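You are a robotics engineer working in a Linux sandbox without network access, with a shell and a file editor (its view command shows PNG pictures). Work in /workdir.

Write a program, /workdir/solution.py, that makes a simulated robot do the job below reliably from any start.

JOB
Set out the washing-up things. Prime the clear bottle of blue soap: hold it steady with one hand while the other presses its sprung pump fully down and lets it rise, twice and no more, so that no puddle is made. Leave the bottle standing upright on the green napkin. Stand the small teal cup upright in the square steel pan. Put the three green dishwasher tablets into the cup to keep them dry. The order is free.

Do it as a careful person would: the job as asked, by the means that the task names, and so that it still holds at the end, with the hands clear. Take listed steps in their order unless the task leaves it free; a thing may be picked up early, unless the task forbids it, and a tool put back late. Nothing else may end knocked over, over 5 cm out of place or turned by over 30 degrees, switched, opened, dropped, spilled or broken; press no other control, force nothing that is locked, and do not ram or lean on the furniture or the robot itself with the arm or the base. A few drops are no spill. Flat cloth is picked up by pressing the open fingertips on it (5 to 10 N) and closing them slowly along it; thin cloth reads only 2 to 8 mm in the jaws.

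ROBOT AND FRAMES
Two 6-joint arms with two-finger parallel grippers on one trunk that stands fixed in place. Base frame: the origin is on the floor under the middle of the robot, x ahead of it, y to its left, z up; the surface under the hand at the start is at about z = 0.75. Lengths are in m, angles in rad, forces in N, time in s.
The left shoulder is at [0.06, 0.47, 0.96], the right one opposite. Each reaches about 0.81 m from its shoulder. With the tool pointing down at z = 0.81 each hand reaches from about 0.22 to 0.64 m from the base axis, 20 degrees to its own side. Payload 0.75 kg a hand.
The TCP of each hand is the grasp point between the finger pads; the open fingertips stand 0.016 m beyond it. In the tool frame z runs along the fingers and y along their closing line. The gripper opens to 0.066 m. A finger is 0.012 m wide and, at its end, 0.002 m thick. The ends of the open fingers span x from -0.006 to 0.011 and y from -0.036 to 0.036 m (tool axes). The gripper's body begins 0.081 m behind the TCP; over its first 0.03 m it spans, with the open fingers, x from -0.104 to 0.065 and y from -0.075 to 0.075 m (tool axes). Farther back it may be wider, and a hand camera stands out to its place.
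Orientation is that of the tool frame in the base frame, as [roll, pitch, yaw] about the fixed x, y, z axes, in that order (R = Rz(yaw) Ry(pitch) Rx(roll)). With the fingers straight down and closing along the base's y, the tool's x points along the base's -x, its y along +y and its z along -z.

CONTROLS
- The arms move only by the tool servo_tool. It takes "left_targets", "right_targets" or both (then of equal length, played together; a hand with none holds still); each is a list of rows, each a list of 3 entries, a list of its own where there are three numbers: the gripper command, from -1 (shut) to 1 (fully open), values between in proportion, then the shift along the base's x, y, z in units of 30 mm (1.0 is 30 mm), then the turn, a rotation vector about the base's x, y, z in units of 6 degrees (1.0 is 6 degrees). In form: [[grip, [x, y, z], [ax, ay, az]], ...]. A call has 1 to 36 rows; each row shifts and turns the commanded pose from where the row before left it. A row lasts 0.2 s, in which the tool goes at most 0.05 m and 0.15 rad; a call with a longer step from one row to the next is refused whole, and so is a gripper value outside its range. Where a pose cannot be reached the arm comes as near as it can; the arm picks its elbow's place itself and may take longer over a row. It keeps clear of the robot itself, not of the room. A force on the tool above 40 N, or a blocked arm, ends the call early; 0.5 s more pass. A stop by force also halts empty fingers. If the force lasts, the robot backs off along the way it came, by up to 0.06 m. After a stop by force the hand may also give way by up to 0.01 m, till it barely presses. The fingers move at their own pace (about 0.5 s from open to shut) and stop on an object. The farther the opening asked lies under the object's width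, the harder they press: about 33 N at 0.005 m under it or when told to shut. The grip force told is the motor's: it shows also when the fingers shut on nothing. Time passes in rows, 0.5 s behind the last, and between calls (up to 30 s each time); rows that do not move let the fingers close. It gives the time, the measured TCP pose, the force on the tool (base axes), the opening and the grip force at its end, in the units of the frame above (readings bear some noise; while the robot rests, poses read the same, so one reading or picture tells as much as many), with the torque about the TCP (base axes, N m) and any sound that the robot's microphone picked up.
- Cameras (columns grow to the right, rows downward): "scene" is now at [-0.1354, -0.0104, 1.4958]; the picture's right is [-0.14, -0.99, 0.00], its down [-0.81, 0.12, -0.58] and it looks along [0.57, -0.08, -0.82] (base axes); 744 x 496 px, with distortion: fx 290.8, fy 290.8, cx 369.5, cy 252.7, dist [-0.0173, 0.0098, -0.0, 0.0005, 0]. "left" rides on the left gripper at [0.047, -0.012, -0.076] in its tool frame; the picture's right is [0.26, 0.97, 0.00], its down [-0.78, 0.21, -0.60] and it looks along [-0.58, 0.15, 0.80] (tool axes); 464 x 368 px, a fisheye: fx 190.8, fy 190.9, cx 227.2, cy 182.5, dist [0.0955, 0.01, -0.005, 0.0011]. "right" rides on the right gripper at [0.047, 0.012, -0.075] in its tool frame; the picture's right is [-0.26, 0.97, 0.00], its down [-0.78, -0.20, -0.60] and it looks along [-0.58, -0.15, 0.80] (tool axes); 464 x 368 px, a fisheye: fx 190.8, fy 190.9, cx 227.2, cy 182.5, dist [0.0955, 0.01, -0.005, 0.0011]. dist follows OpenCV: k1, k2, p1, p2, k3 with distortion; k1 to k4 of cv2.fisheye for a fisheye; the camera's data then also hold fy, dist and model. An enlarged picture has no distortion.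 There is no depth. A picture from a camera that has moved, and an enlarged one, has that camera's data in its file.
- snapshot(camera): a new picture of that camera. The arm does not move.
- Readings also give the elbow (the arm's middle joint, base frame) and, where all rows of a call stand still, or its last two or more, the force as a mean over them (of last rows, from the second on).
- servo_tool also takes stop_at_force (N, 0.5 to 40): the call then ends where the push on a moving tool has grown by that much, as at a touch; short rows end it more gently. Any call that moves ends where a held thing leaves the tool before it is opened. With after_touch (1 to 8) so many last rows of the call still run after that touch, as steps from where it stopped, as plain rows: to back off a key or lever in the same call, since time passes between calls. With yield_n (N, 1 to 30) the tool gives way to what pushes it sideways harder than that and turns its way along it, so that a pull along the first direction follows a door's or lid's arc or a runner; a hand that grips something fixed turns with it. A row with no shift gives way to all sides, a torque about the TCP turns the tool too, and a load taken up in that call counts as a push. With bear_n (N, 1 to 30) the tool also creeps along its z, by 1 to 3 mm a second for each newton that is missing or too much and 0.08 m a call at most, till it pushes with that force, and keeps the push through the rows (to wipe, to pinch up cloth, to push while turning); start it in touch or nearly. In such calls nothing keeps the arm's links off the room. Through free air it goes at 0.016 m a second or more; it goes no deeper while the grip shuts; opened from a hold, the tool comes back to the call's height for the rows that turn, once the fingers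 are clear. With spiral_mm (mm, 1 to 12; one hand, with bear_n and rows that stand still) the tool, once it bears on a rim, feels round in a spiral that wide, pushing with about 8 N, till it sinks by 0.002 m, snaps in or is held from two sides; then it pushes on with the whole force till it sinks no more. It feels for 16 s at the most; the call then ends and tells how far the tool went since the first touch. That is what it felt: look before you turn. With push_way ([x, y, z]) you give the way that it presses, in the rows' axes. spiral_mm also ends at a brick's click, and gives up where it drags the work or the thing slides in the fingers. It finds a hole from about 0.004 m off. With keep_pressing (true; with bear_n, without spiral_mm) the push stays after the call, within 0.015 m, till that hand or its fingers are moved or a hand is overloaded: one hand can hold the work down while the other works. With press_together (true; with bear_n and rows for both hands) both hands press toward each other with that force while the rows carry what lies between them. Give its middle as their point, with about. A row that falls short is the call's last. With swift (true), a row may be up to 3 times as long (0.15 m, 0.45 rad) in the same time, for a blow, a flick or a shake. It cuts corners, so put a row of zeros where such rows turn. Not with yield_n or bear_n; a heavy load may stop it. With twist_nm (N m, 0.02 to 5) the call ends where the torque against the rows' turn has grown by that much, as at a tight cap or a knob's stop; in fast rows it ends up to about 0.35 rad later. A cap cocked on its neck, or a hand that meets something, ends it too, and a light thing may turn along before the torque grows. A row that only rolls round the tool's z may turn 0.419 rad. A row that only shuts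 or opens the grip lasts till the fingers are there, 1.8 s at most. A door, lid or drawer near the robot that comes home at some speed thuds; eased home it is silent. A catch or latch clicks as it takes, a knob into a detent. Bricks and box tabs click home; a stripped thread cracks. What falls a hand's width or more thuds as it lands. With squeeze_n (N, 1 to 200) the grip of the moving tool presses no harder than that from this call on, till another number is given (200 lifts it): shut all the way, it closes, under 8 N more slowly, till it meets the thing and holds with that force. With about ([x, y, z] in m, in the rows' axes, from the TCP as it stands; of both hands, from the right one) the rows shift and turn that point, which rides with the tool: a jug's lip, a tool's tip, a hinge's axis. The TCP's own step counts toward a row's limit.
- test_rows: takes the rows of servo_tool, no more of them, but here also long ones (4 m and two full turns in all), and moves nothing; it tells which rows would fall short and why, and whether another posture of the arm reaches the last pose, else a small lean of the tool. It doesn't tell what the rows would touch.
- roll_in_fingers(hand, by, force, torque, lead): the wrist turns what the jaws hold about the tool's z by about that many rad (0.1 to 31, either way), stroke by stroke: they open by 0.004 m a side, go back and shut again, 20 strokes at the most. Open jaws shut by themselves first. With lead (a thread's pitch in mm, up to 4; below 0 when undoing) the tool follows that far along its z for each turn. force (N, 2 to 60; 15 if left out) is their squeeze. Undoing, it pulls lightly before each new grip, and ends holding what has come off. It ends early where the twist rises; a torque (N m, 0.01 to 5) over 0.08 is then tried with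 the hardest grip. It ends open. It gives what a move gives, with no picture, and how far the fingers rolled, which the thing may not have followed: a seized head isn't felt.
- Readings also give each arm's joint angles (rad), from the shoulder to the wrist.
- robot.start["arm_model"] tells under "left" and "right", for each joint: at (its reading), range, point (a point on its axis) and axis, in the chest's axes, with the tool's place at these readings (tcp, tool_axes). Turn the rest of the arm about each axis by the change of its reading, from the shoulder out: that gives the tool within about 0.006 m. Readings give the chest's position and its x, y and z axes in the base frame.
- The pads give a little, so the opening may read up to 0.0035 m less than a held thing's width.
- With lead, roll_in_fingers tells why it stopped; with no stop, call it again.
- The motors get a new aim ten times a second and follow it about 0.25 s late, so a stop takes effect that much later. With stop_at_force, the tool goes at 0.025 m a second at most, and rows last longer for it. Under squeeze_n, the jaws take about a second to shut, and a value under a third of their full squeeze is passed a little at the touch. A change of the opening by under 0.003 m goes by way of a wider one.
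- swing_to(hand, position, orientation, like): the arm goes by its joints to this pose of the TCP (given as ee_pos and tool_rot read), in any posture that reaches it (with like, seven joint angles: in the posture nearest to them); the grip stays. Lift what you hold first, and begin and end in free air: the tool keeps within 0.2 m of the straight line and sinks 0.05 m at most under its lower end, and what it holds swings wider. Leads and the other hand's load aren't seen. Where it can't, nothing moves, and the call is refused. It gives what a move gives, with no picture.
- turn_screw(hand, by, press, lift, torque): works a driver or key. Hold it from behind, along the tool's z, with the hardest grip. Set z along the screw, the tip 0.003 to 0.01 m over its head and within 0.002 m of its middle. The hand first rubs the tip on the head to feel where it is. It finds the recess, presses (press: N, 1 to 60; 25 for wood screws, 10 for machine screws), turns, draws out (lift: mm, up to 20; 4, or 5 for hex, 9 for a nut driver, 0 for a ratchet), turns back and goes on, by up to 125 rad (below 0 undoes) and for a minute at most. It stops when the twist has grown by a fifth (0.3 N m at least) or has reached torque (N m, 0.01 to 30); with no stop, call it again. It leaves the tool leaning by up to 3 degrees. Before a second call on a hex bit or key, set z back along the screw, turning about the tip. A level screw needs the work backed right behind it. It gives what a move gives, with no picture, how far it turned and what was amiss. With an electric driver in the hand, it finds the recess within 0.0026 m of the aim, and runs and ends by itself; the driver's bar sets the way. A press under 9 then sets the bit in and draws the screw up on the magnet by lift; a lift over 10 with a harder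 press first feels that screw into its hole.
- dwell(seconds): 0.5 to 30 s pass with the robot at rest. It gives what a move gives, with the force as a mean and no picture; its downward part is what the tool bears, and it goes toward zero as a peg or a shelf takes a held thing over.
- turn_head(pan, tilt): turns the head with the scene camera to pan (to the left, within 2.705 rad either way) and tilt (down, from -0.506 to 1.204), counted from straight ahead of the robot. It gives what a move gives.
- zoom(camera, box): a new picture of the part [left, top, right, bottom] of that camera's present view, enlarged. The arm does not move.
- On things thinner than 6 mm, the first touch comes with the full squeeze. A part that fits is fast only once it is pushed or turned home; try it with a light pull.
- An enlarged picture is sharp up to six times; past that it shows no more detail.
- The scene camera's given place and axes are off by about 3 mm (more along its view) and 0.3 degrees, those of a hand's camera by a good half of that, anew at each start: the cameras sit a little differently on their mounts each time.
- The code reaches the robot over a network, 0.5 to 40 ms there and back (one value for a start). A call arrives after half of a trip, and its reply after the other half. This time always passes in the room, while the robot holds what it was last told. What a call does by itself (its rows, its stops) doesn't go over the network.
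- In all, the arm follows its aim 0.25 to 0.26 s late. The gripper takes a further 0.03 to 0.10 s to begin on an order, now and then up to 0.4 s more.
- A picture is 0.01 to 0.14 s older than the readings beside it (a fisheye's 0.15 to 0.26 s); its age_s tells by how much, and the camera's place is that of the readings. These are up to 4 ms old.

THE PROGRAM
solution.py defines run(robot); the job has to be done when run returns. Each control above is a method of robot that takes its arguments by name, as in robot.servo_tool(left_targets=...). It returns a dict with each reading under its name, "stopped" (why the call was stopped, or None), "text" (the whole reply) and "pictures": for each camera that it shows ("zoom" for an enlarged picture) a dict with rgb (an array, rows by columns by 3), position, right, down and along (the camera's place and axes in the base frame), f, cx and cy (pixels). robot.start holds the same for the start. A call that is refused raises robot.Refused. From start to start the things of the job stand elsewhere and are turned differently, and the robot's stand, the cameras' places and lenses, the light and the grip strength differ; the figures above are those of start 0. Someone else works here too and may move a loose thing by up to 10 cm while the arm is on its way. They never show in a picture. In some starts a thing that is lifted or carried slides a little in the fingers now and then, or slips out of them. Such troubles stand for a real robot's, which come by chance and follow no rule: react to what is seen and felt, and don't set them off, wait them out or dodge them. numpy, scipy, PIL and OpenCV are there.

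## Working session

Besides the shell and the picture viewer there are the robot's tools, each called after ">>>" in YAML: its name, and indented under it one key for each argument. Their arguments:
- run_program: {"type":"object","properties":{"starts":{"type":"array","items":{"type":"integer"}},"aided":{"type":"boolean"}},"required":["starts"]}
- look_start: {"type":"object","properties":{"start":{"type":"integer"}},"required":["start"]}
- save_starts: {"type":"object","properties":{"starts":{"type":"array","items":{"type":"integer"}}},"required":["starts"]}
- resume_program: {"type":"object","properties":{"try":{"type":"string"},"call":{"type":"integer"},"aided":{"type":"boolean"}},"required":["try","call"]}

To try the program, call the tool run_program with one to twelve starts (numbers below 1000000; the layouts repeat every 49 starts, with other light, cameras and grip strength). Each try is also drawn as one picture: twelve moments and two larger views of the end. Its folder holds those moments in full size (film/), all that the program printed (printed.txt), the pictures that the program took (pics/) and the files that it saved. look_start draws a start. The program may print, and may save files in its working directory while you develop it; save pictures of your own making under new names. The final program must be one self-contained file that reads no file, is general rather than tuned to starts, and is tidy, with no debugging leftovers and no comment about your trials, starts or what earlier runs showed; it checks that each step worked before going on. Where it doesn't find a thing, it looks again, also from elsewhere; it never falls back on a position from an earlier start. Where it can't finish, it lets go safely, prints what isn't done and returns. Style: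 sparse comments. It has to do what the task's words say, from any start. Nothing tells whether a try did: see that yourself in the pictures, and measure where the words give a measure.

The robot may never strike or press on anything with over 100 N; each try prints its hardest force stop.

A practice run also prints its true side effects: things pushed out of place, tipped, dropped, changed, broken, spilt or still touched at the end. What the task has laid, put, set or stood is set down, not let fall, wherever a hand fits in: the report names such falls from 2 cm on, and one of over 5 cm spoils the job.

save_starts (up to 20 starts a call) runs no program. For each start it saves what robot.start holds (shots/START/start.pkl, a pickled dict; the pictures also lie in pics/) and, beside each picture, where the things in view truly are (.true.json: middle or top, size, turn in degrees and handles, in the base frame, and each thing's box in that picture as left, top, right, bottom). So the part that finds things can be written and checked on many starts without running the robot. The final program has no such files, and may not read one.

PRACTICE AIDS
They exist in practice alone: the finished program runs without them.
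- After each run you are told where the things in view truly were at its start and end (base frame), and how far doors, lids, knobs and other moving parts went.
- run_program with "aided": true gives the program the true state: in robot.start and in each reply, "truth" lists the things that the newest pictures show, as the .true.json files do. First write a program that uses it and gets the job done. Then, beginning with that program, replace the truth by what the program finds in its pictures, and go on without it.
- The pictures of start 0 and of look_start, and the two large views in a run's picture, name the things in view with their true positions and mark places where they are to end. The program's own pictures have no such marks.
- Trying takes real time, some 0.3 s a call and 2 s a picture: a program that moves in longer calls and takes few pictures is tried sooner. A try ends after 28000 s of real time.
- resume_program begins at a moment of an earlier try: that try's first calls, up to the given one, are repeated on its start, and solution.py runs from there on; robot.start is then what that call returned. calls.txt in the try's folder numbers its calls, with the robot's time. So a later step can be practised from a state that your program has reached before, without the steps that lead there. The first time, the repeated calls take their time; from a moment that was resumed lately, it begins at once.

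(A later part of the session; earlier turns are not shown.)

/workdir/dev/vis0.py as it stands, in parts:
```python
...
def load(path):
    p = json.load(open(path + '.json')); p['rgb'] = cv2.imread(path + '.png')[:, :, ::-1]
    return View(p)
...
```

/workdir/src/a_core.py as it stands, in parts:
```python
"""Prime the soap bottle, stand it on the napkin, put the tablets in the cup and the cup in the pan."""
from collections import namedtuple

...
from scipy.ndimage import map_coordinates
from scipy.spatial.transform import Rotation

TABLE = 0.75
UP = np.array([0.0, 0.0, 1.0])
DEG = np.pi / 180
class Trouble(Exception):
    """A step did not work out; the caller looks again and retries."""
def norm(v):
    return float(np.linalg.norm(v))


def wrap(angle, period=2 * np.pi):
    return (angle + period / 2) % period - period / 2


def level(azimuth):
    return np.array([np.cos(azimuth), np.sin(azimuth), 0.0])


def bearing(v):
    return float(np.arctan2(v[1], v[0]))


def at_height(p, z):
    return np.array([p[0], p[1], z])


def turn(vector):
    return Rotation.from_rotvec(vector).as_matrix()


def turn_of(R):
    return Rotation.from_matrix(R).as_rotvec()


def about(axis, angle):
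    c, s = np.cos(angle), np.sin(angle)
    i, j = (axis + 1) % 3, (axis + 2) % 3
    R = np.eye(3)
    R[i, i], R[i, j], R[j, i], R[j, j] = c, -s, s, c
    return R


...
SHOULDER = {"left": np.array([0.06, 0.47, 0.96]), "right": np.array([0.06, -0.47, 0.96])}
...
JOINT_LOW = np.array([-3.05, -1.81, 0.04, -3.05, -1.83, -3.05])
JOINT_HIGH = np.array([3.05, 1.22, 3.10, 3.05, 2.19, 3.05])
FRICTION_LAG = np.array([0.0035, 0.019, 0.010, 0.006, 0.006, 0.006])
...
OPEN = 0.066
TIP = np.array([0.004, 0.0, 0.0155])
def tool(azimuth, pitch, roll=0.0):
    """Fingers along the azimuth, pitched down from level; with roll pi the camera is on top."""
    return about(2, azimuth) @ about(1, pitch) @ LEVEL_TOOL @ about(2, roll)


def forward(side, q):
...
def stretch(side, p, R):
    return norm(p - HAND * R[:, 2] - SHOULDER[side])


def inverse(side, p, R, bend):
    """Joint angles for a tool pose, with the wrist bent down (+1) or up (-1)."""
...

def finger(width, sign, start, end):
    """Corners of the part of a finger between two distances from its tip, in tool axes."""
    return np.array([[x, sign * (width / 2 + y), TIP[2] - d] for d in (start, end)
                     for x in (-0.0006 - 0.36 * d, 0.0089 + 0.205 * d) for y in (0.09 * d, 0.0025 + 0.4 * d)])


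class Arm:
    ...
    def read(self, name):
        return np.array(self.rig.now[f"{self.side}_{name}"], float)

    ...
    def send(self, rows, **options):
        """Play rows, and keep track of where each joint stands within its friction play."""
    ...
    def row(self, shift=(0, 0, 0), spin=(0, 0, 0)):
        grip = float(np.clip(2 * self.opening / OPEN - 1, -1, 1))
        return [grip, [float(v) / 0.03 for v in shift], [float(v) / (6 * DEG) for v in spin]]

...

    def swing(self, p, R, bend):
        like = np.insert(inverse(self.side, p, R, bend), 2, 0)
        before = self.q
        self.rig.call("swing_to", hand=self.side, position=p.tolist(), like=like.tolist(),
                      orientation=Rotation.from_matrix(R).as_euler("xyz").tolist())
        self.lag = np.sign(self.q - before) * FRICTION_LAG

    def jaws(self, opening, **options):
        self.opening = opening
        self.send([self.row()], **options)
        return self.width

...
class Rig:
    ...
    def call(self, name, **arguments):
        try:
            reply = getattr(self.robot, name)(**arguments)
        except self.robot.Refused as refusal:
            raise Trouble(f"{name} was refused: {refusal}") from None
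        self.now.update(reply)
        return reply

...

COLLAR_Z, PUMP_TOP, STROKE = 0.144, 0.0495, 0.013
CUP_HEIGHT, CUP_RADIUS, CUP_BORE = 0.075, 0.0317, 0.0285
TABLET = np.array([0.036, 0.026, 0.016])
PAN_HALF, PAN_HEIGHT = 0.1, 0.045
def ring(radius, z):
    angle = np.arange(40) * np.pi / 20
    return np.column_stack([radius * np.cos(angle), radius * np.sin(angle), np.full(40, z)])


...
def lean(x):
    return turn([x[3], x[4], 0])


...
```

```bash
cd /workdir; python3 - <<'EOF'
s=open('src/a_core.py').read()
old=s[s.index("    def swing(self"):s.index("    def jaws(self")]
new='''    def swing(self, goal):
        """Go by the joints to these angles, in short stretches so that the way is known."""
        start = self.q
        count = int(np.abs(goal - start).max() / 1.2) + 1
        for t in np.arange(1, count + 1) / count:
            q = start + t * (goal - start)
            p, R = forward(self.side, q)
            reply = self.rig.call("swing_to", hand=self.side, position=p.tolist(), like=np.insert(q, 2, 0).tolist(),
                                  orientation=Rotation.from_matrix(R).as_euler("xyz").tolist())
            if reply["stopped"]:
                raise Trouble(f"the {self.side} arm was stopped: {reply['stopped']}")
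        self.lag = np.sign(goal - start) * FRICTION_LAG

    def press(self, force, seconds=2.0, **options):
        """Creep straight down until the tool bears with this force."""
        return self.send([self.row()] * round(seconds / 0.2), bear_n=force, push_way=[0, 0, -1], **options)

    def rise(self, height):
        """Lift by at least this much, also when the command lies below the tool after a push."""
        goal = self.p[2] + height
        for _ in range(6):
            missing = goal - self.p[2]
            if missing < 0.002:
                return
            self.send([self.row(UP * (missing + 0.004) / 3)] * 3)

'''
s=s.replace(old,new)
s=s.replace('''def finger(width, sign, start, end):
    """Corners of the part of a finger between two distances from its tip, in tool axes."""
    return np.array([[x, sign * (width / 2 + y), TIP[2] - d] for d in (start, end)
                     for x in (-0.0006 - 0.36 * d, 0.0089 + 0.205 * d) for y in (0.09 * d, 0.0025 + 0.4 * d)])
''','''def finger(width, sign, *sections):
    """Points round a finger at some distances from its tip, in tool axes."""
    return np.array([[x, sign * (width / 2 + y), TIP[2] - d] for d in sections
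                     for x in np.linspace(-0.0006 - 0.36 * d, 0.0089 + 0.205 * d, 3)
                     for y in (0.09 * d, 0.0025 + 0.4 * d)])
''')
s=s.replace("COLLAR_Z, PUMP_TOP, STROKE = 0.144, 0.0495, 0.013","COLLAR_Z, BOTTLE_RADIUS, BOTTLE_TOP, PUMP_TOP, STROKE = 0.144, 0.039, 0.013, 0.05, 0.013")
s=s.replace("from scipy.spatial.transform import Rotation","from scipy.spatial import cKDTree\nfrom scipy.spatial.transform import Rotation")
open('src/a_core.py','w').write(s)
EOF
cat > src/b_plan.py <<'EOF'


# ---------------------------------------------------------------- planning

def block(low, high):
    axes = [np.linspace(a, b, int((b - a) / 0.02) + 2) for a, b in zip(low, high)]
    return np.stack(np.meshgrid(*axes), -1).reshape(-1, 3)


HAND_BODY = np.vstack([block([-0.022, -0.075, -0.111], [0.022, 0.075, -0.081]),
                       block([-0.104, -0.025, -0.111], [-0.03, 0.025, -0.081]),
                       block([-0.125, -0.035, -0.2], [0.035, 0.035, -0.125]),
                       block([0.03, -0.027, -0.095], [0.065, 0.027, -0.06])])


@lru_cache(maxsize=None)
def fingers(width):
    return np.vstack([finger(width, sign, *np.arange(0, 0.09, 0.007)) for sign in (1, -1)])


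def hand(p, R, width=OPEN):
    return np.vstack([fingers(round(width, 3)), HAND_BODY]) @ R.T + p


def posture(side, p, R):
    """How hard a pose is to hold, and the easiest joint angles for it; None when out of reach."""
    reach, options = stretch(side, p, R), []
    for bend in (1, -1) if reach < 0.592 else ():
        q = inverse(side, p, R, bend)
        margin = min(*(q - JOINT_LOW), *(JOINT_HIGH - q), abs(q[4]) - 0.15)
        if margin > 0.12:
            options.append((max(0, reach - 0.55) / 0.03 + 3 * max(0, 0.5 - margin) + 0.05 * norm(q[3:]), q))
    return min(options, key=lambda option: option[0], default=None)


def within_reach(side, p, R):
    while stretch(side, p, R) > 0.585 and norm((p - SHOULDER[side])[:2]) > 0.3:
        p = p - 0.003 * level(bearing(p - SHOULDER[side]))
    return p


def post_gap(points, centre, radius, top):
    return np.maximum(np.hypot(*(points[:, :2] - centre[:2]).T) - radius, points[:, 2] - top)


def nozzle_gap(points, bottle, down=0.0):
    x, y, z = ((points - bottle[:3]) @ about(2, bottle[5])).T
    return np.sqrt((x - np.clip(x, 0.02, 0.058)) ** 2 + y ** 2 + (z - np.clip(z, 0.038 - down, 0.038)) ** 2) - 0.0055


class Layout:
    """Poses of the things, None for one that is not in sight, and the best place on the napkin."""

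    def __init__(self):
        self.bottle = self.cup = self.pan = self.napkin = None
        self.tablets = []

    def clearance(self, points, skip=None):
        """The least distance from the points to the robot's own deck and to all things but one."""
        gaps = [np.maximum(points[:, 0] - 0.15, points[:, 2] - 0.835)]
        if self.bottle is not None and self.bottle is not skip:
            gaps += [post_gap(points, self.bottle, BOTTLE_RADIUS, self.bottle[2] + BOTTLE_TOP),
                     post_gap(points, self.bottle, 0.021, self.bottle[2] + PUMP_TOP), nozzle_gap(points, self.bottle)]
        if self.cup is not None and self.cup is not skip:
            gaps.append(post_gap(points, self.cup, CUP_RADIUS, self.cup[2]))
        if self.pan is not None:
            inside = np.abs((points - self.pan[:3]) @ about(2, self.pan[5]))[:, :2].max(1)
            gaps.append(np.maximum(np.abs(inside - PAN_HALF + 0.005) - 0.005, points[:, 2] - self.pan[2]))
        for tablet in self.tablets:
            if tablet is not skip:
                local = (points - tablet[:3]) @ about(2, tablet[5])
                gaps.append(np.maximum((np.abs(local[:, :2]) - TABLET[:2] / 2).max(1), local[:, 2]))
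        return min(gap.min() for gap in gaps)

    def room(self, side, p, R, width, skip=None):
        """Clearance of a hand; only its fingers may come near the table."""
        return min(self.clearance(hand(p, R, width), skip), (HAND_BODY @ R[2]).min() + p[2] - TABLE - 0.01)

    def passable(self, side, stops, width, skip=None, margin=0.012):
        """Whether a hand can go straight from pose to pose, within its joints' ranges and clear of things."""
        start = posture(side, *stops[0])
        if start is None:
            return False
        q = start[1]
        for (p0, R0), (p1, R1) in zip(stops, stops[1:]):
            spin = turn_of(R1 @ R0.T)
            count = int(max(norm(p1 - p0) / 0.025, norm(spin) / 0.15)) + 1
            for t in np.arange(1, count + 1) / count:
                p, R = p0 + t * (p1 - p0), turn(t * spin) @ R0
                q, before = inverse(side, p, R, np.sign(q[4])), q
                if (stretch(side, p, R) > 0.595 or np.abs(q - before).max() > 0.7 or abs(q[4]) < 0.2
                        or (q < JOINT_LOW + 0.08).any() or (q > JOINT_HIGH - 0.08).any()
                        or self.room(side, p, R, width, skip) < margin):
                    return False
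        return True

    def in_pan(self, p):
        return self.pan is not None and np.abs((p - self.pan[:3]) @ about(2, self.pan[5]))[:2].max() < PAN_HALF

    def free_spots(self, radius, skip):
        """Places on the table between the arms with so much room round them."""
        spots = (np.array([x, y, TABLE]) for x in np.arange(0.24, 0.5, 0.02) for y in np.arange(-0.1, 0.3, 0.02))
        return [p for p in spots if not self.in_pan(p) and self.clearance(p[None], skip) > radius]


class Grip(namedtuple("Grip", "side R offset width")):
    """A hand's attitude and opening, with its fingertips at an offset from a thing."""

    def pose(self, thing, shift=0.0):
        return thing[:3] + lean(thing) @ (self.offset + shift - self.R @ TIP), lean(thing) @ self.R

    def turned(self, angle):
        return self._replace(R=about(2, angle) @ self.R, offset=about(2, angle) @ self.offset)

    def cost(self, layout, thing, skip, margin):
        """Strain and tightness of this grip, infinite if it cannot be had."""
        p, R = self.pose(thing)
        strain = posture(self.side, p, R)
        room = layout.room(self.side, p, R, self.width, skip) if strain else -1
        return strain[0] + 100 * max(0, 0.02 - room) if room > margin else np.inf


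def cheapest(options):
    """The options that have a finite cost as their first entry, in order and without it."""
    return [option[1:] for option in sorted((o for o in options if np.isfinite(o[0])), key=lambda o: o[0])]


def outward(side, p):
    return bearing(p - SHOULDER[side])


def degrees(*values):
    return np.radians(values)


def plan_priming(layout):
    """One hand's open fingers bear on the bottle's shoulder, clear of the nozzle; the other's shut tips press."""
    bottle, pairs = layout.bottle, []
    for holder, presser in (("right", "left"), ("left", "right")):
        pushes = []
        for aside, pitch in product(np.radians(range(-45, 46, 15)), degrees(35, 45, 55, 65)):
            push = Grip(presser, tool(outward(presser, bottle[:3]) + aside, pitch), (PUMP_TOP - 0.004) * UP, 0.0)
            p, R = push.pose(bottle)
            if nozzle_gap(HAND_BODY @ R.T + p, bottle).min() > 0.012:
                cost = push.cost(layout, bottle, bottle, 0.012) + abs(aside) + 2 * abs(pitch - 55 * DEG)
                pushes.append((cost, cost, push, hand(p, R, 0.0)))
        for aside in np.radians(range(-65, 66, 5)):
            azimuth = outward(holder, bottle[:3]) + aside
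            hold = Grip(holder, tool(azimuth, 27 * DEG, np.pi), (BOTTLE_TOP + 0.006) * UP - 0.008 * level(azimuth), 0.058)
            p, R = hold.pose(bottle)
            gap = min(nozzle_gap(hand(p + slide * level(azimuth), R, hold.width), bottle, STROKE).min()
                      for slide in (-0.006, 0.008))
            cost = hold.cost(layout, bottle, bottle, 0.012) + abs(abs(aside) - 25 * DEG) + 300 * max(0, 0.012 - gap)
            if gap > 0.004 and np.isfinite(cost):
                body = cKDTree(hand(p, R, hold.width))
                for push_cost, push, points in cheapest(pushes):
                    apart = body.query(points[points[:, 2] > bottle[2] + 0.065])[0].min()
                    if apart > 0.028:
                        pairs.append((cost + push_cost + 100 * max(0, 0.05 - apart), hold, push))
    return next(iter(cheapest(pairs)), None)


def bottle_grips(layout, side):
    """The fingers take the pump's head from two sides, with their tips under it and next to the shoulder."""
    bottle, options = layout.bottle, []
    for angle, pitch in product(np.radians(range(0, 360, 10)), degrees(40, 50, 60, 70, 80, 90, 100, 110, 120, 130)):
        R = tool(bottle[5] + angle, pitch)
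        height = BOTTLE_TOP + 0.003 + 0.005 * abs(np.cos(pitch))
        grip = Grip(side, R, height * UP + (0.033 - height) / np.tan(pitch) * level(bottle[5] + angle), OPEN)
        cost = grip.cost(layout, bottle, bottle, 0.012)
        if np.isfinite(cost):
            p, R = grip.pose(bottle)
            gap = min(nozzle_gap(hand(p, R, width), bottle).min() for width in (0.038, 0.052, OPEN))
            if gap > 0.004 and layout.clearance(HAND_BODY @ R.T + p) > 0.01:
                options.append((cost + 300 * max(0, 0.012 - gap) + 1.5 * abs(pitch - 80 * DEG), grip))
    return [grip for grip, in cheapest(options)]


def bottle_way(layout, goal):
    """The bottle's shortest low way to the goal: how high to lift it, and the places to pass."""
    start = at_height(layout.bottle, TABLE)
    sideways = level(bearing(goal - start) + np.pi / 2)
    vias = [[]] + [[start + t * (goal - start) + aside * sideways]
                   for aside in (0.03, -0.03, 0.06, -0.06, 0.1, -0.1) for t in (0.5, 0.25, 0.0, -0.15)]
    for lift in (0.016, 0.03):
        low = (lift - 0.012) * UP
        need = min(BOTTLE_RADIUS + 0.02, flat_gap(layout, start + low) - 0.002)
        for via in vias:
            stops = [start, *via, goal]
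            if all(flat_gap(layout, p + low) > need for a, b in zip(stops, stops[1:]) for p in np.linspace(a, b, 20)):
                return lift, via
    return CUP_HEIGHT + 0.02, []


def flat_gap(layout, p):
    """How far round a point, at its height, there is nothing but the bottle."""
    for radius in np.arange(0.03, 0.065, 0.002):
        if layout.clearance(ring(radius, 0) + p, layout.bottle) < 0.001:
            return radius
    return 0.065


def plan_carry(layout, thing, grips, goals, lift, via=(), turns=np.radians(range(-120, 121, 15))):
    """The first grip that can take the thing to one of the goals: that grip, the goal and the turn on the way."""
    for grip in grips:
        first, options = grip.pose(thing, lift * UP), []
        for rank, goal in enumerate(goals):
            for angle in turns:
                cost = grip.turned(angle).cost(layout, pose(goal), thing, 0.012) + 0.5 * abs(angle) + 0.3 * rank
                options.append((cost, goal, angle))
        for goal, angle in cheapest(options)[:12]:
            stops = [grip.pose(thing), first] + [grip.turned(angle * (i + 1) / (len(via) + 1)).pose(pose(at_height(p, goal[2])), lift * UP)
                                                 for i, p in enumerate([*via, goal])]
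            if layout.passable(grip.side, stops, grip.width, thing, 0.002):
                return grip, goal, angle
    return None


def tablet_grips(layout, tablet):
    """Grips on a tablet, best first: the left hand's across its width, which fit into the cup, then the others."""
    options = []
    for side, quarter, tip, gap in product(("left", "right"), range(4), range(-40, 41, 10), (0.018, 0.012)):
        R = tool(tablet[5] + quarter * np.pi / 2, (90 + tip) * DEG)
        grip = Grip(side, R, -0.007 * UP, TABLET[1 - quarter % 2] + gap)
        cost = grip.cost(layout, tablet, tablet, 0.004) + 0.04 * abs(tip) + (gap < 0.015)
        options.append((cost + 10 * (not fits_cup(grip)), cost + 10 * (not fits_cup(grip)), grip))
    return cheapest(options)


def fits_cup(grip):
    return grip.side == "left" and grip.width < TABLET[0] + 0.01


def cup_grips(layout):
    """One finger inside the cup and one outside."""
    options = []
    for angle, tip, inner in product(np.radians(range(0, 360, 20)), (0, 10, -10, 20, -20, 30), (1, -1)):
        R = tool(angle, (90 + tip) * DEG)
        grip = Grip("left", R, inner * (CUP_RADIUS - 0.002) * level(angle + np.pi / 2) - 0.014 * UP, 0.02)
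        options.append((grip.cost(layout, layout.cup, layout.cup, 0.01) + 0.05 * abs(tip), grip))
    return [grip for grip, in cheapest(options)]
EOF
sed -i 's/^from collections import namedtuple/from collections import namedtuple\nfrom functools import lru_cache\nfrom itertools import product/' src/a_core.py
cat > dev/plan_test.py <<'EOF'
import json,glob,time,sys
exec(open('/workdir/src/a_core.py').read()+open('/workdir/src/b_plan.py').read())
np.set_printoptions(precision=2, suppress=True, linewidth=200)
def from_truth(items):
    L=Layout()
    for t in items:
        n=t['name']
        if n=='hand soap bottle': L.bottle=pose(at_height(t['centre'],TABLE+COLLAR_Z),t['yaw']*DEG-np.pi/2)
        if n=='brush cup': L.cup=pose(at_height(t['centre'],t['foot_top_z'][1]))
        if n=='cake pan': L.pan=pose(at_height(t['centre'],TABLE+PAN_HEIGHT),t['yaw']*DEG)
        if n=='green napkin': L.napkin=at_height(t['centre'],TABLE)
        if n=='dishwasher tablet' and all(norm(k[:2]-t['centre'][:2])>0.005 for k in L.tablets): L.tablets.append(pose(at_height(t['centre'],t['foot_top_z'][1]),t['yaw']*DEG))
    return L
def layout(s):
    items=[]
    for f in glob.glob(f'/workdir/shots/{s}/pics/*.true.json'):
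        d=json.load(open(f)); items+=d if isinstance(d,list) else d.get('things',d)
    return from_truth(items)
def desc(g,p):
    z=g.R[:,2]; return f"{g.side[0]} d{wrap(bearing(z)-outward(g.side,p[:3]))/DEG:4.0f} p{np.degrees(np.arcsin(-z[2])):3.0f}"
if __name__=='__main__':
  for s in range(49):
    L=layout(s); t0=time.time()
    pr=plan_priming(L); t1=time.time()
    gs=bottle_grips(L,'right'); goal=at_height(L.napkin,L.bottle[2]); lift,via=bottle_way(L,L.napkin)
    c=plan_carry(L,L.bottle,gs,[goal],lift,via); t2=time.time()
    B=L.bottle; L.bottle=pose(goal,0)
    tb=[]
    while L.tablets:
        o=[(tablet_grips(L,t),i) for i,t in enumerate(L.tablets)]; o=[(g[0][0],g[0][1],i) for g,i in o if g]
        if not o: tb.append('NONE'); break
        cst,g,i=min(o,key=lambda a:a[0]); tb.append(f'{cst:.1f}'); L.tablets.pop(i)
    t3=time.time()
    cg=cup_grips(L); u=level(outward('left',L.pan[:3]))
    cc=plan_carry(L,L.cup,cg,[at_height(L.pan[:3]-k*u,TABLE+0.004+CUP_HEIGHT) for k in (0,0.015,0.03,0.045)],0.062); t4=time.time()
    print(s,B[:2],'%4.0f'%(wrap(B[5])/DEG),'|',pr and desc(pr[0],B)+' / '+desc(pr[1],B),'|',c and desc(c[0],B)+' t%4.0f'%(c[2]/DEG),lift,len(via),'|',tb,'|',cc and desc(cc[0],L.cup)+' %.0f'%(1000*norm(cc[1][:2]-L.pan[:2])),'| %.1f %.1f %.1f %.1f'%(t1-t0,t2-t1,t3-t2,t4-t3))
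EOF
python3 dev/plan_test.py
```

```text
0 [ 0.39 -0.03]   88 | r d  35 p 27 / l d   0 p 55 | r d  25 p 80 t   0 0.016 0 | ['0.1', '0.3', '1.0'] | l d  -7 p 90 30 | 0.3 0.2 0.2 0.1
1 [ 0.52 -0.03]  108 | l d -35 p 27 / r d  15 p 55 | r d  44 p 40 t   0 0.016 0 | ['0.1', '0.1', '0.8'] | l d  -7 p 90 30 | 0.2 0.1 0.2 0.1
2 [ 0.39 -0.02]   66 | r d  35 p 27 / l d   0 p 55 | r d   2 p 80 t   0 0.016 0 | ['0.1', '0.1', '10.5'] | l d  -7 p 90 30 | 0.5 0.2 0.2 0.1
3 [ 0.38 -0.01]   78 | r d  35 p 27 / l d   0 p 55 | r d  13 p 80 t   0 0.016 0 | ['0.1', '0.2', '11.7'] | l d  -7 p 90 30 | 0.5 0.2 0.1 0.1
4 [ 0.47 -0.03] -141 | l d -45 p 27 / r d   0 p 55 | r d   2 p 60 t   0 0.016 0 | ['0.1', '1.0', '10.6'] | l d  -7 p 90 30 | 0.2 0.2 0.1 0.1
5 [0.4  0.01]  174 | r d  65 p 27 / l d   0 p 55 | r d -51 p 60 t   0 0.016 0 | ['0.1', '0.2', '0.4'] | l d   7 p 90 0 | 0.2 0.1 0.3 0.1Traceback (most recent call last):
  File "/workdir/dev/plan_test.py", line 34, in <module>
    cg=cup_grips(L); u=level(outward('left',L.pan[:3]))
                                            ~~~~~^^^^
TypeError: 'NoneType' object is not subscriptable
```

```bash
cd /workdir; python3 - <<'EOF'
s=open('dev/plan_test.py').read()
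s=s.replace("    return from_truth(items)\n","""    L=from_truth(items)
    if L.pan is None: L.pan=pose(at_height(L.napkin+[0.03,0.4,0],0.795))
    if L.cup is None: L.cup=pose(at_height(L.napkin+[-0.12,0.51,0],0.825))
    return L
""")
s=s.replace("    L=layout(s); t0=time.time()\n","    L=layout(s); t0=time.time()\n    if L.bottle is None: print(s,'nobottle'); continue\n")
open('dev/plan_test.py','w').write(s)
EOF
python3 dev/plan_test.py | tail -44 | cut -d'|' -f1-5
```

```text
5 [0.4  0.01]  174 | r d  65 p 27 / l d   0 p 55 | r d -51 p 60 t   0 0.016 0 | ['0.1', '0.2', '0.4'] | l d   7 p 90 0 
6 [0.42 0.06]   89 | l d -45 p 27 / r d   0 p 55 | r d  23 p 50 t   0 0.016 0 | ['0.0', '0.0', 'NONE'] | l d   4 p 90 45 
7 [ 0.48 -0.08]  -94 | l d -30 p 27 / r d  30 p 55 | r d  33 p 70 t   0 0.016 0 | ['0.1', '2.2', '11.1'] | l d  -2 p 90 45 
8 [ 0.49 -0.03]  -54 | l d -35 p 27 / r d  15 p 55 | r d  60 p 60 t   0 0.016 0 | ['1.9', '1.0', '2.7'] | l d  -7 p 90 30 
9 [ 0.46 -0.04] -174 | r d -30 p 27 / l d -45 p 35 | r d -31 p 70 t   0 0.016 0 | ['0.3', '0.4', '1.1'] | l d   9 p 90 45 
10 [ 0.48 -0.09]  -71 | l d -30 p 27 / r d  15 p 55 | r d  57 p 70 t   0 0.016 0 | ['0.1', '0.4', '0.9'] | l d  -5 p 80 45 
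11 [0.58 0.02]   -6 | l d -15 p 27 / r d  15 p 35 | None 0.016 0 | ['0.1', '0.4', '2.1'] | l d   7 p 90 0 
12 [ 0.5  -0.05]   90 | l d -30 p 27 / r d  30 p 55 | r d  36 p 60 t   0 0.016 0 | ['0.1', '0.3', '1.1'] | l d   9 p 90 45 
13 [0.5 0. ]   90 | r d  35 p 27 / l d -15 p 55 | r d  33 p 40 t   0 0.016 0 | ['0.1', '0.2', '0.1'] | l d   4 p 90 45 
14 [ 0.48 -0.04]  -83 | l d -35 p 27 / r d  15 p 55 | r d  41 p 60 t   0 0.016 0 | ['0.1', '0.0', '2.3'] | l d   9 p 90 45 
15 [ 0.56 -0.03]  103 | l d -25 p 27 / r d  30 p 45 | r d  42 p 40 t   0 0.016 0 | ['0.1', '0.3', '1.2'] | l d  -7 p 90 30 
16 [0.58 0.06]   88 | r d  20 p 27 / l d -15 p 45 | None 0.016 0 | ['0.0', '0.1', '0.1'] | l d  -1 p 90 0 
17 [ 0.48 -0.04]  176 | l d  35 p 27 / r d  45 p 35 | r d -40 p 60 t   0 0.016 0 | ['0.0', '0.2', '1.1'] | l d   9 p 90 45 
18 [ 0.5  -0.03]  -67 | l d -35 p 27 / r d  15 p 55 | r d  58 p 50 t   0 0.016 0 | ['0.1', '0.6', '1.4'] | l d  -7 p 90 30 
19 [ 0.45 -0.03]   -7 | l d  25 p 27 / r d  45 p 45 | r d -45 p 60 t   0 0.016 0 | ['0.1', '0.1', '0.9'] | l d  -7 p 90 30 
20 [0.47 0.04]    0 | r d -25 p 27 / l d -45 p 45 | r d -41 p 40 t -15 0.016 0 | ['0.3', '1.0', '1.3'] | l d   7 p 90 0 
21 [ 0.48 -0.04] -179 | l d  35 p 27 / r d  45 p 35 | r d -35 p 60 t   0 0.016 0 | ['0.1', '0.5', '0.8'] | l d  -7 p 90 30 
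22 [0.54 0.01]  -95 | r d  30 p 27 / l d -15 p 45 | r d  30 p 50 t   0 0.016 0 | ['0.1', '0.1', '11.8'] | l d   7 p 90 0 
23 [ 0.39 -0.03]    3 | r d -25 p 27 / l d -45 p 45 | r d -40 p 80 t   0 0.016 0 | ['0.1', '0.1', '2.5'] | l d  -7 p 90 30 
24 [0.48 0.03]   -3 | r d -25 p 27 / l d -45 p 45 | r d -33 p 40 t -30 0.016 0 | ['0.0', '0.1', '0.2'] | l d   4 p 90 45 
25 [0.43 0.03]  178 | l d  35 p 27 / r d  45 p 45 | r d -46 p 50 t -15 0.016 0 | ['0.1', '0.1', '0.1'] | l d   7 p 90 0 
26 [ 0.39 -0.  ]  -30 | l d -25 p 27 / r d  15 p 55 | r d -65 p 60 t   0 0.016 0 | ['0.4', '11.8', 'NONE'] | l d   9 p 90 45 
27 [0.53 0.06]   83 | r d  25 p 27 / l d -30 p 55 | r d  24 p 40 t   0 0.016 0 | ['0.1', '0.1', '2.0'] | l d  -1 p 90 0 
28 [0.48 0.02]   75 | r d  35 p 27 / l d -15 p 55 | r d  16 p 50 t   0 0.016 0 | ['0.1', '0.1', '0.6'] | l d   4 p 90 45 
29 [ 0.43 -0.04] -138 | l d -45 p 27 / r d   0 p 55 | r d   2 p 70 t   0 0.016 0 | ['0.0', '0.7', '2.0'] | l d  -7 p 90 30 
30 [0.57 0.01]  150 | l d  15 p 27 / r d  30 p 35 | None 0.016 0 | ['0.0', '0.0', '0.4'] | l d   4 p 90 45 
31 [ 0.47 -0.04]  172 | l d  30 p 27 / r d  45 p 45 | r d -44 p 60 t   0 0.016 0 | ['0.1', '0.1', '0.1'] | l d   9 p 90 45 
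32 [0.55 0.02] -155 | r d -15 p 27 / l d -30 p 35 | r d -10 p 50 t  30 0.016 0 | ['0.0', '0.1', '0.3'] | l d   7 p 90 0 
33 [ 0.54 -0.04]  -78 | l d -30 p 27 / r d  30 p 45 | r d  50 p 50 t -30 0.016 0 | ['0.2', '0.3', '2.0'] | l d 147 p 80 45 
34 [ 0.45 -0.02]    2 | r d -25 p 27 / l d -45 p 45 | r d -37 p 60 t   0 0.016 0 | ['0.0', '0.5', '1.1'] | l d   9 p 90 45 
35 [ 0.37 -0.01]   73 | r d  35 p 27 / l d   0 p 55 | r d   7 p 80 t   0 0.016 0 | ['0.1', '0.1', '1.9'] | l d   9 p 90 45 
36 [0.38 0.04]  102 | l d -35 p 27 / r d   0 p 55 | r d  34 p 60 t   0 0.016 0 | ['0.1', '0.1', '10.8'] | l d   7 p 90 0 
37 [ 0.59 -0.04]  165 | l d  15 p 27 / r d  30 p 35 | r d -34 p 50 t -15 0.016 0 | ['0.3', '2.0', '2.8'] | l d 147 p 80 45 
38 [0.55 0.02]  -55 | l d -35 p 27 / r d   0 p 45 | None 0.016 0 | ['0.1', '0.1', '0.7'] | l d   4 p 90 45 
39 [ 0.47 -0.03] -102 | l d -35 p 27 / r d  15 p 55 | r d  21 p 60 t   0 0.016 0 | ['0.1', '1.6', '2.0'] | l d  -7 p 90 30 
40 [ 0.45 -0.03]   27 | r d  30 p 27 / l d -15 p 55 | r d -11 p 70 t   0 0.016 0 | ['0.1', '0.1', '0.2'] | l d   9 p 90 45 
41 [ 0.48 -0.03]  -60 | l d -35 p 27 / r d  15 p 55 | r d  64 p 50 t   0 0.016 0 | ['0.0', '0.1', '1.5'] | l d  -7 p 90 30 
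42 [0.44 0.01]  170 | r d  65 p 27 / l d   0 p 55 | r d -52 p 50 t -15 0.016 0 | ['0.3', '0.4', '0.4'] | l d   9 p 90 45 
43 [ 0.55 -0.05]   90 | l d -30 p 27 / r d  30 p 45 | r d  39 p 40 t   0 0.016 0 | ['1.2', '1.4', '11.8'] | l d 147 p 80 45 
44 [ 0.56 -0.02]   91 | l d -30 p 27 / r d  15 p 45 | r d  29 p 40 t   0 0.016 0 | ['1.6', '1.3', '2.9'] | l d   9 p 90 45 
45 [ 0.45 -0.05]   90 | l d -30 p 27 / r d  15 p 55 | r d  33 p 70 t   0 0.016 0 | ['0.1', '0.1', '1.2'] | l d  -7 p 90 30 
46 [ 0.36 -0.04] -107 | r d  30 p 27 / l d   0 p 55 | r d   7 p 80 t   0 0.016 1 | ['0.0', '2.2', '4.5'] | l d   9 p 90 45 
47 [0.47 0.03]  171 | l d  25 p 27 / r d  45 p 35 | r d -50 p 50 t   0 0.016 0 | ['0.0', '0.4', '1.4'] | l d   4 p 90 45 
48 [0.52 0.03]  -99 | r d  35 p 27 / l d -15 p 55 | r d  24 p 50 t   0 0.016 0 | ['0.1', '0.2', '1.1'] | l d   4 p 90 45 
```

```bash
cd /workdir; cat > dev/t1.py <<'EOF'
exec(open('/workdir/dev/plan_test.py').read().split("if __name__")[0])
np.set_printoptions(precision=3)
for s in (6,26,2,3,22,43):
    L=layout(s); L.bottle=None
    print(s,'pan',L.pan[:2],'cup',L.cup[:2])
    for t in L.tablets:
        g=tablet_grips(L,t)
        print('   ',t[:2],round(t[5]/DEG),'dL %.3f dR %.3f'%(norm((t[:3]-SHOULDER['left'])[:2]),norm((t[:3]-SHOULDER['right'])[:2])),'gap',round(L.clearance(t[None,:3]-[0,0,.005],t),3),[(round(c,1),desc(k,t),k.width) for c,k in g[:2]])
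EOF
python3 dev/t1.py
```

```text
6 pan [0.6  0.19] cup [0.45 0.3 ]
    [0.358 0.191] 137 dL 0.408 dR 0.725 gap 0.057 [(0.0, 'l d   0 p 90', np.float64(0.044)), (0.5, 'l d-180 p 80', np.float64(0.044))]
    [0.341 0.091] -57 dL 0.472 dR 0.627 gap 0.072 [(0.0, 'l d  -4 p 90', np.float64(0.044)), (0.4, 'l d  -4 p 80', np.float64(0.044))]
    [0.565 0.052] -157 dL 0.656 dR 0.726 gap 0.038 []
26 pan [0.6  0.14] cup [0.45 0.25]
    [0.464 0.133] 122 dL 0.526 dR 0.726 gap 0.036 [(np.float64(11.8), 'l d  72 p 70', np.float64(0.05399999999999999)), (np.float64(11.9), 'l d  72 p 60', np.float64(0.05399999999999999))]
    [0.415 0.086] -87 dL 0.523 dR 0.660 gap 0.053 [(np.float64(0.4), 'l d -40 p 90', np.float64(0.044)), (np.float64(0.5), 'l d 140 p 90', np.float64(0.044))]
    [0.544 0.007] -87 dL 0.670 dR 0.680 gap 0.033 []
2 pan [0.55 0.14] cup [0.4  0.25]
    [0.26  0.149] 44 dL 0.378 dR 0.651 gap 0.067 [(0.1, 'l d -78 p 90', np.float64(0.044)), (0.1, 'l d 102 p 90', np.float64(0.044))]
    [0.283 0.063] 88 dL 0.464 dR 0.578 gap 0.065 [(0.1, 'l d -31 p 90', np.float64(0.044)), (np.float64(0.3), 'l d 149 p 90', np.float64(0.044))]
    [0.416 0.104] -82 dL 0.511 dR 0.675 gap 0.034 [(np.float64(10.5), 'l d  54 p 80', np.float64(0.05399999999999999)), (10.9, 'l d  54 p 70', np.float64(0.05399999999999999))]
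3 pan [0.55 0.14] cup [0.4  0.25]
    [0.289 0.13 ] 31 dL 0.410 dR 0.642 gap 0.079 [(0.1, 'l d  87 p 90', np.float64(0.044)), (0.1, 'l d -93 p 90', np.float64(0.044))]
    [0.294 0.032] -157 dL 0.497 dR 0.554 gap 0.074 [(np.float64(0.2), 'l d  85 p 90', np.float64(0.044)), (np.float64(0.2), 'l d -95 p 90', np.float64(0.044))]
    [ 0.502 -0.029] -138 dL 0.667 dR 0.624 gap 0.069 [(np.float64(11.7), 'r d  -3 p 70', np.float64(0.044)), (np.float64(11.7), 'r d  -3 p 60', np.float64(0.044))]
22 pan [0.55 0.19] cup [0.4 0.3]
    [0.417 0.158] 67 dL 0.474 dR 0.722 gap 0.033 [(np.float64(11.8), 'l d  18 p 80', np.float64(0.05399999999999999)), (np.float64(12.0), 'l d  18 p 70', np.float64(0.05399999999999999))]
    [0.314 0.154] 38 dL 0.405 dR 0.674 gap 0.058 [(0.1, 'l d  89 p 90', np.float64(0.044)), (0.1, 'l d -91 p 90', np.float64(0.044))]
    [0.321 0.076] -99 dL 0.473 dR 0.605 gap 0.053 [(0.1, 'l d -43 p 90', np.float64(0.044)), (0.1, 'l d 137 p 90', np.float64(0.044))]
43 pan [0.65 0.14] cup [0.5  0.25]
    [0.492 0.027] 26 dL 0.619 dR 0.659 gap 0.058 [(np.float64(11.8), 'l d -18 p 60', np.float64(0.05399999999999999)), (np.float64(11.9), 'l d -18 p 60', np.float64(0.05399999999999999))]
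    [ 0.372 -0.032] -96 dL 0.591 dR 0.538 gap 0.05 [(np.float64(1.4), 'l d -38 p 70', np.float64(0.044)), (np.float64(1.4), 'l d -38 p 70', np.float64(0.044))]
    [0.398 0.034] 6 dL 0.552 dR 0.607 gap 0.05 [(np.float64(1.2), 'l d-122 p 90', np.float64(0.044)), (np.float64(1.2), 'l d  58 p 90', np.float64(0.044))]
```

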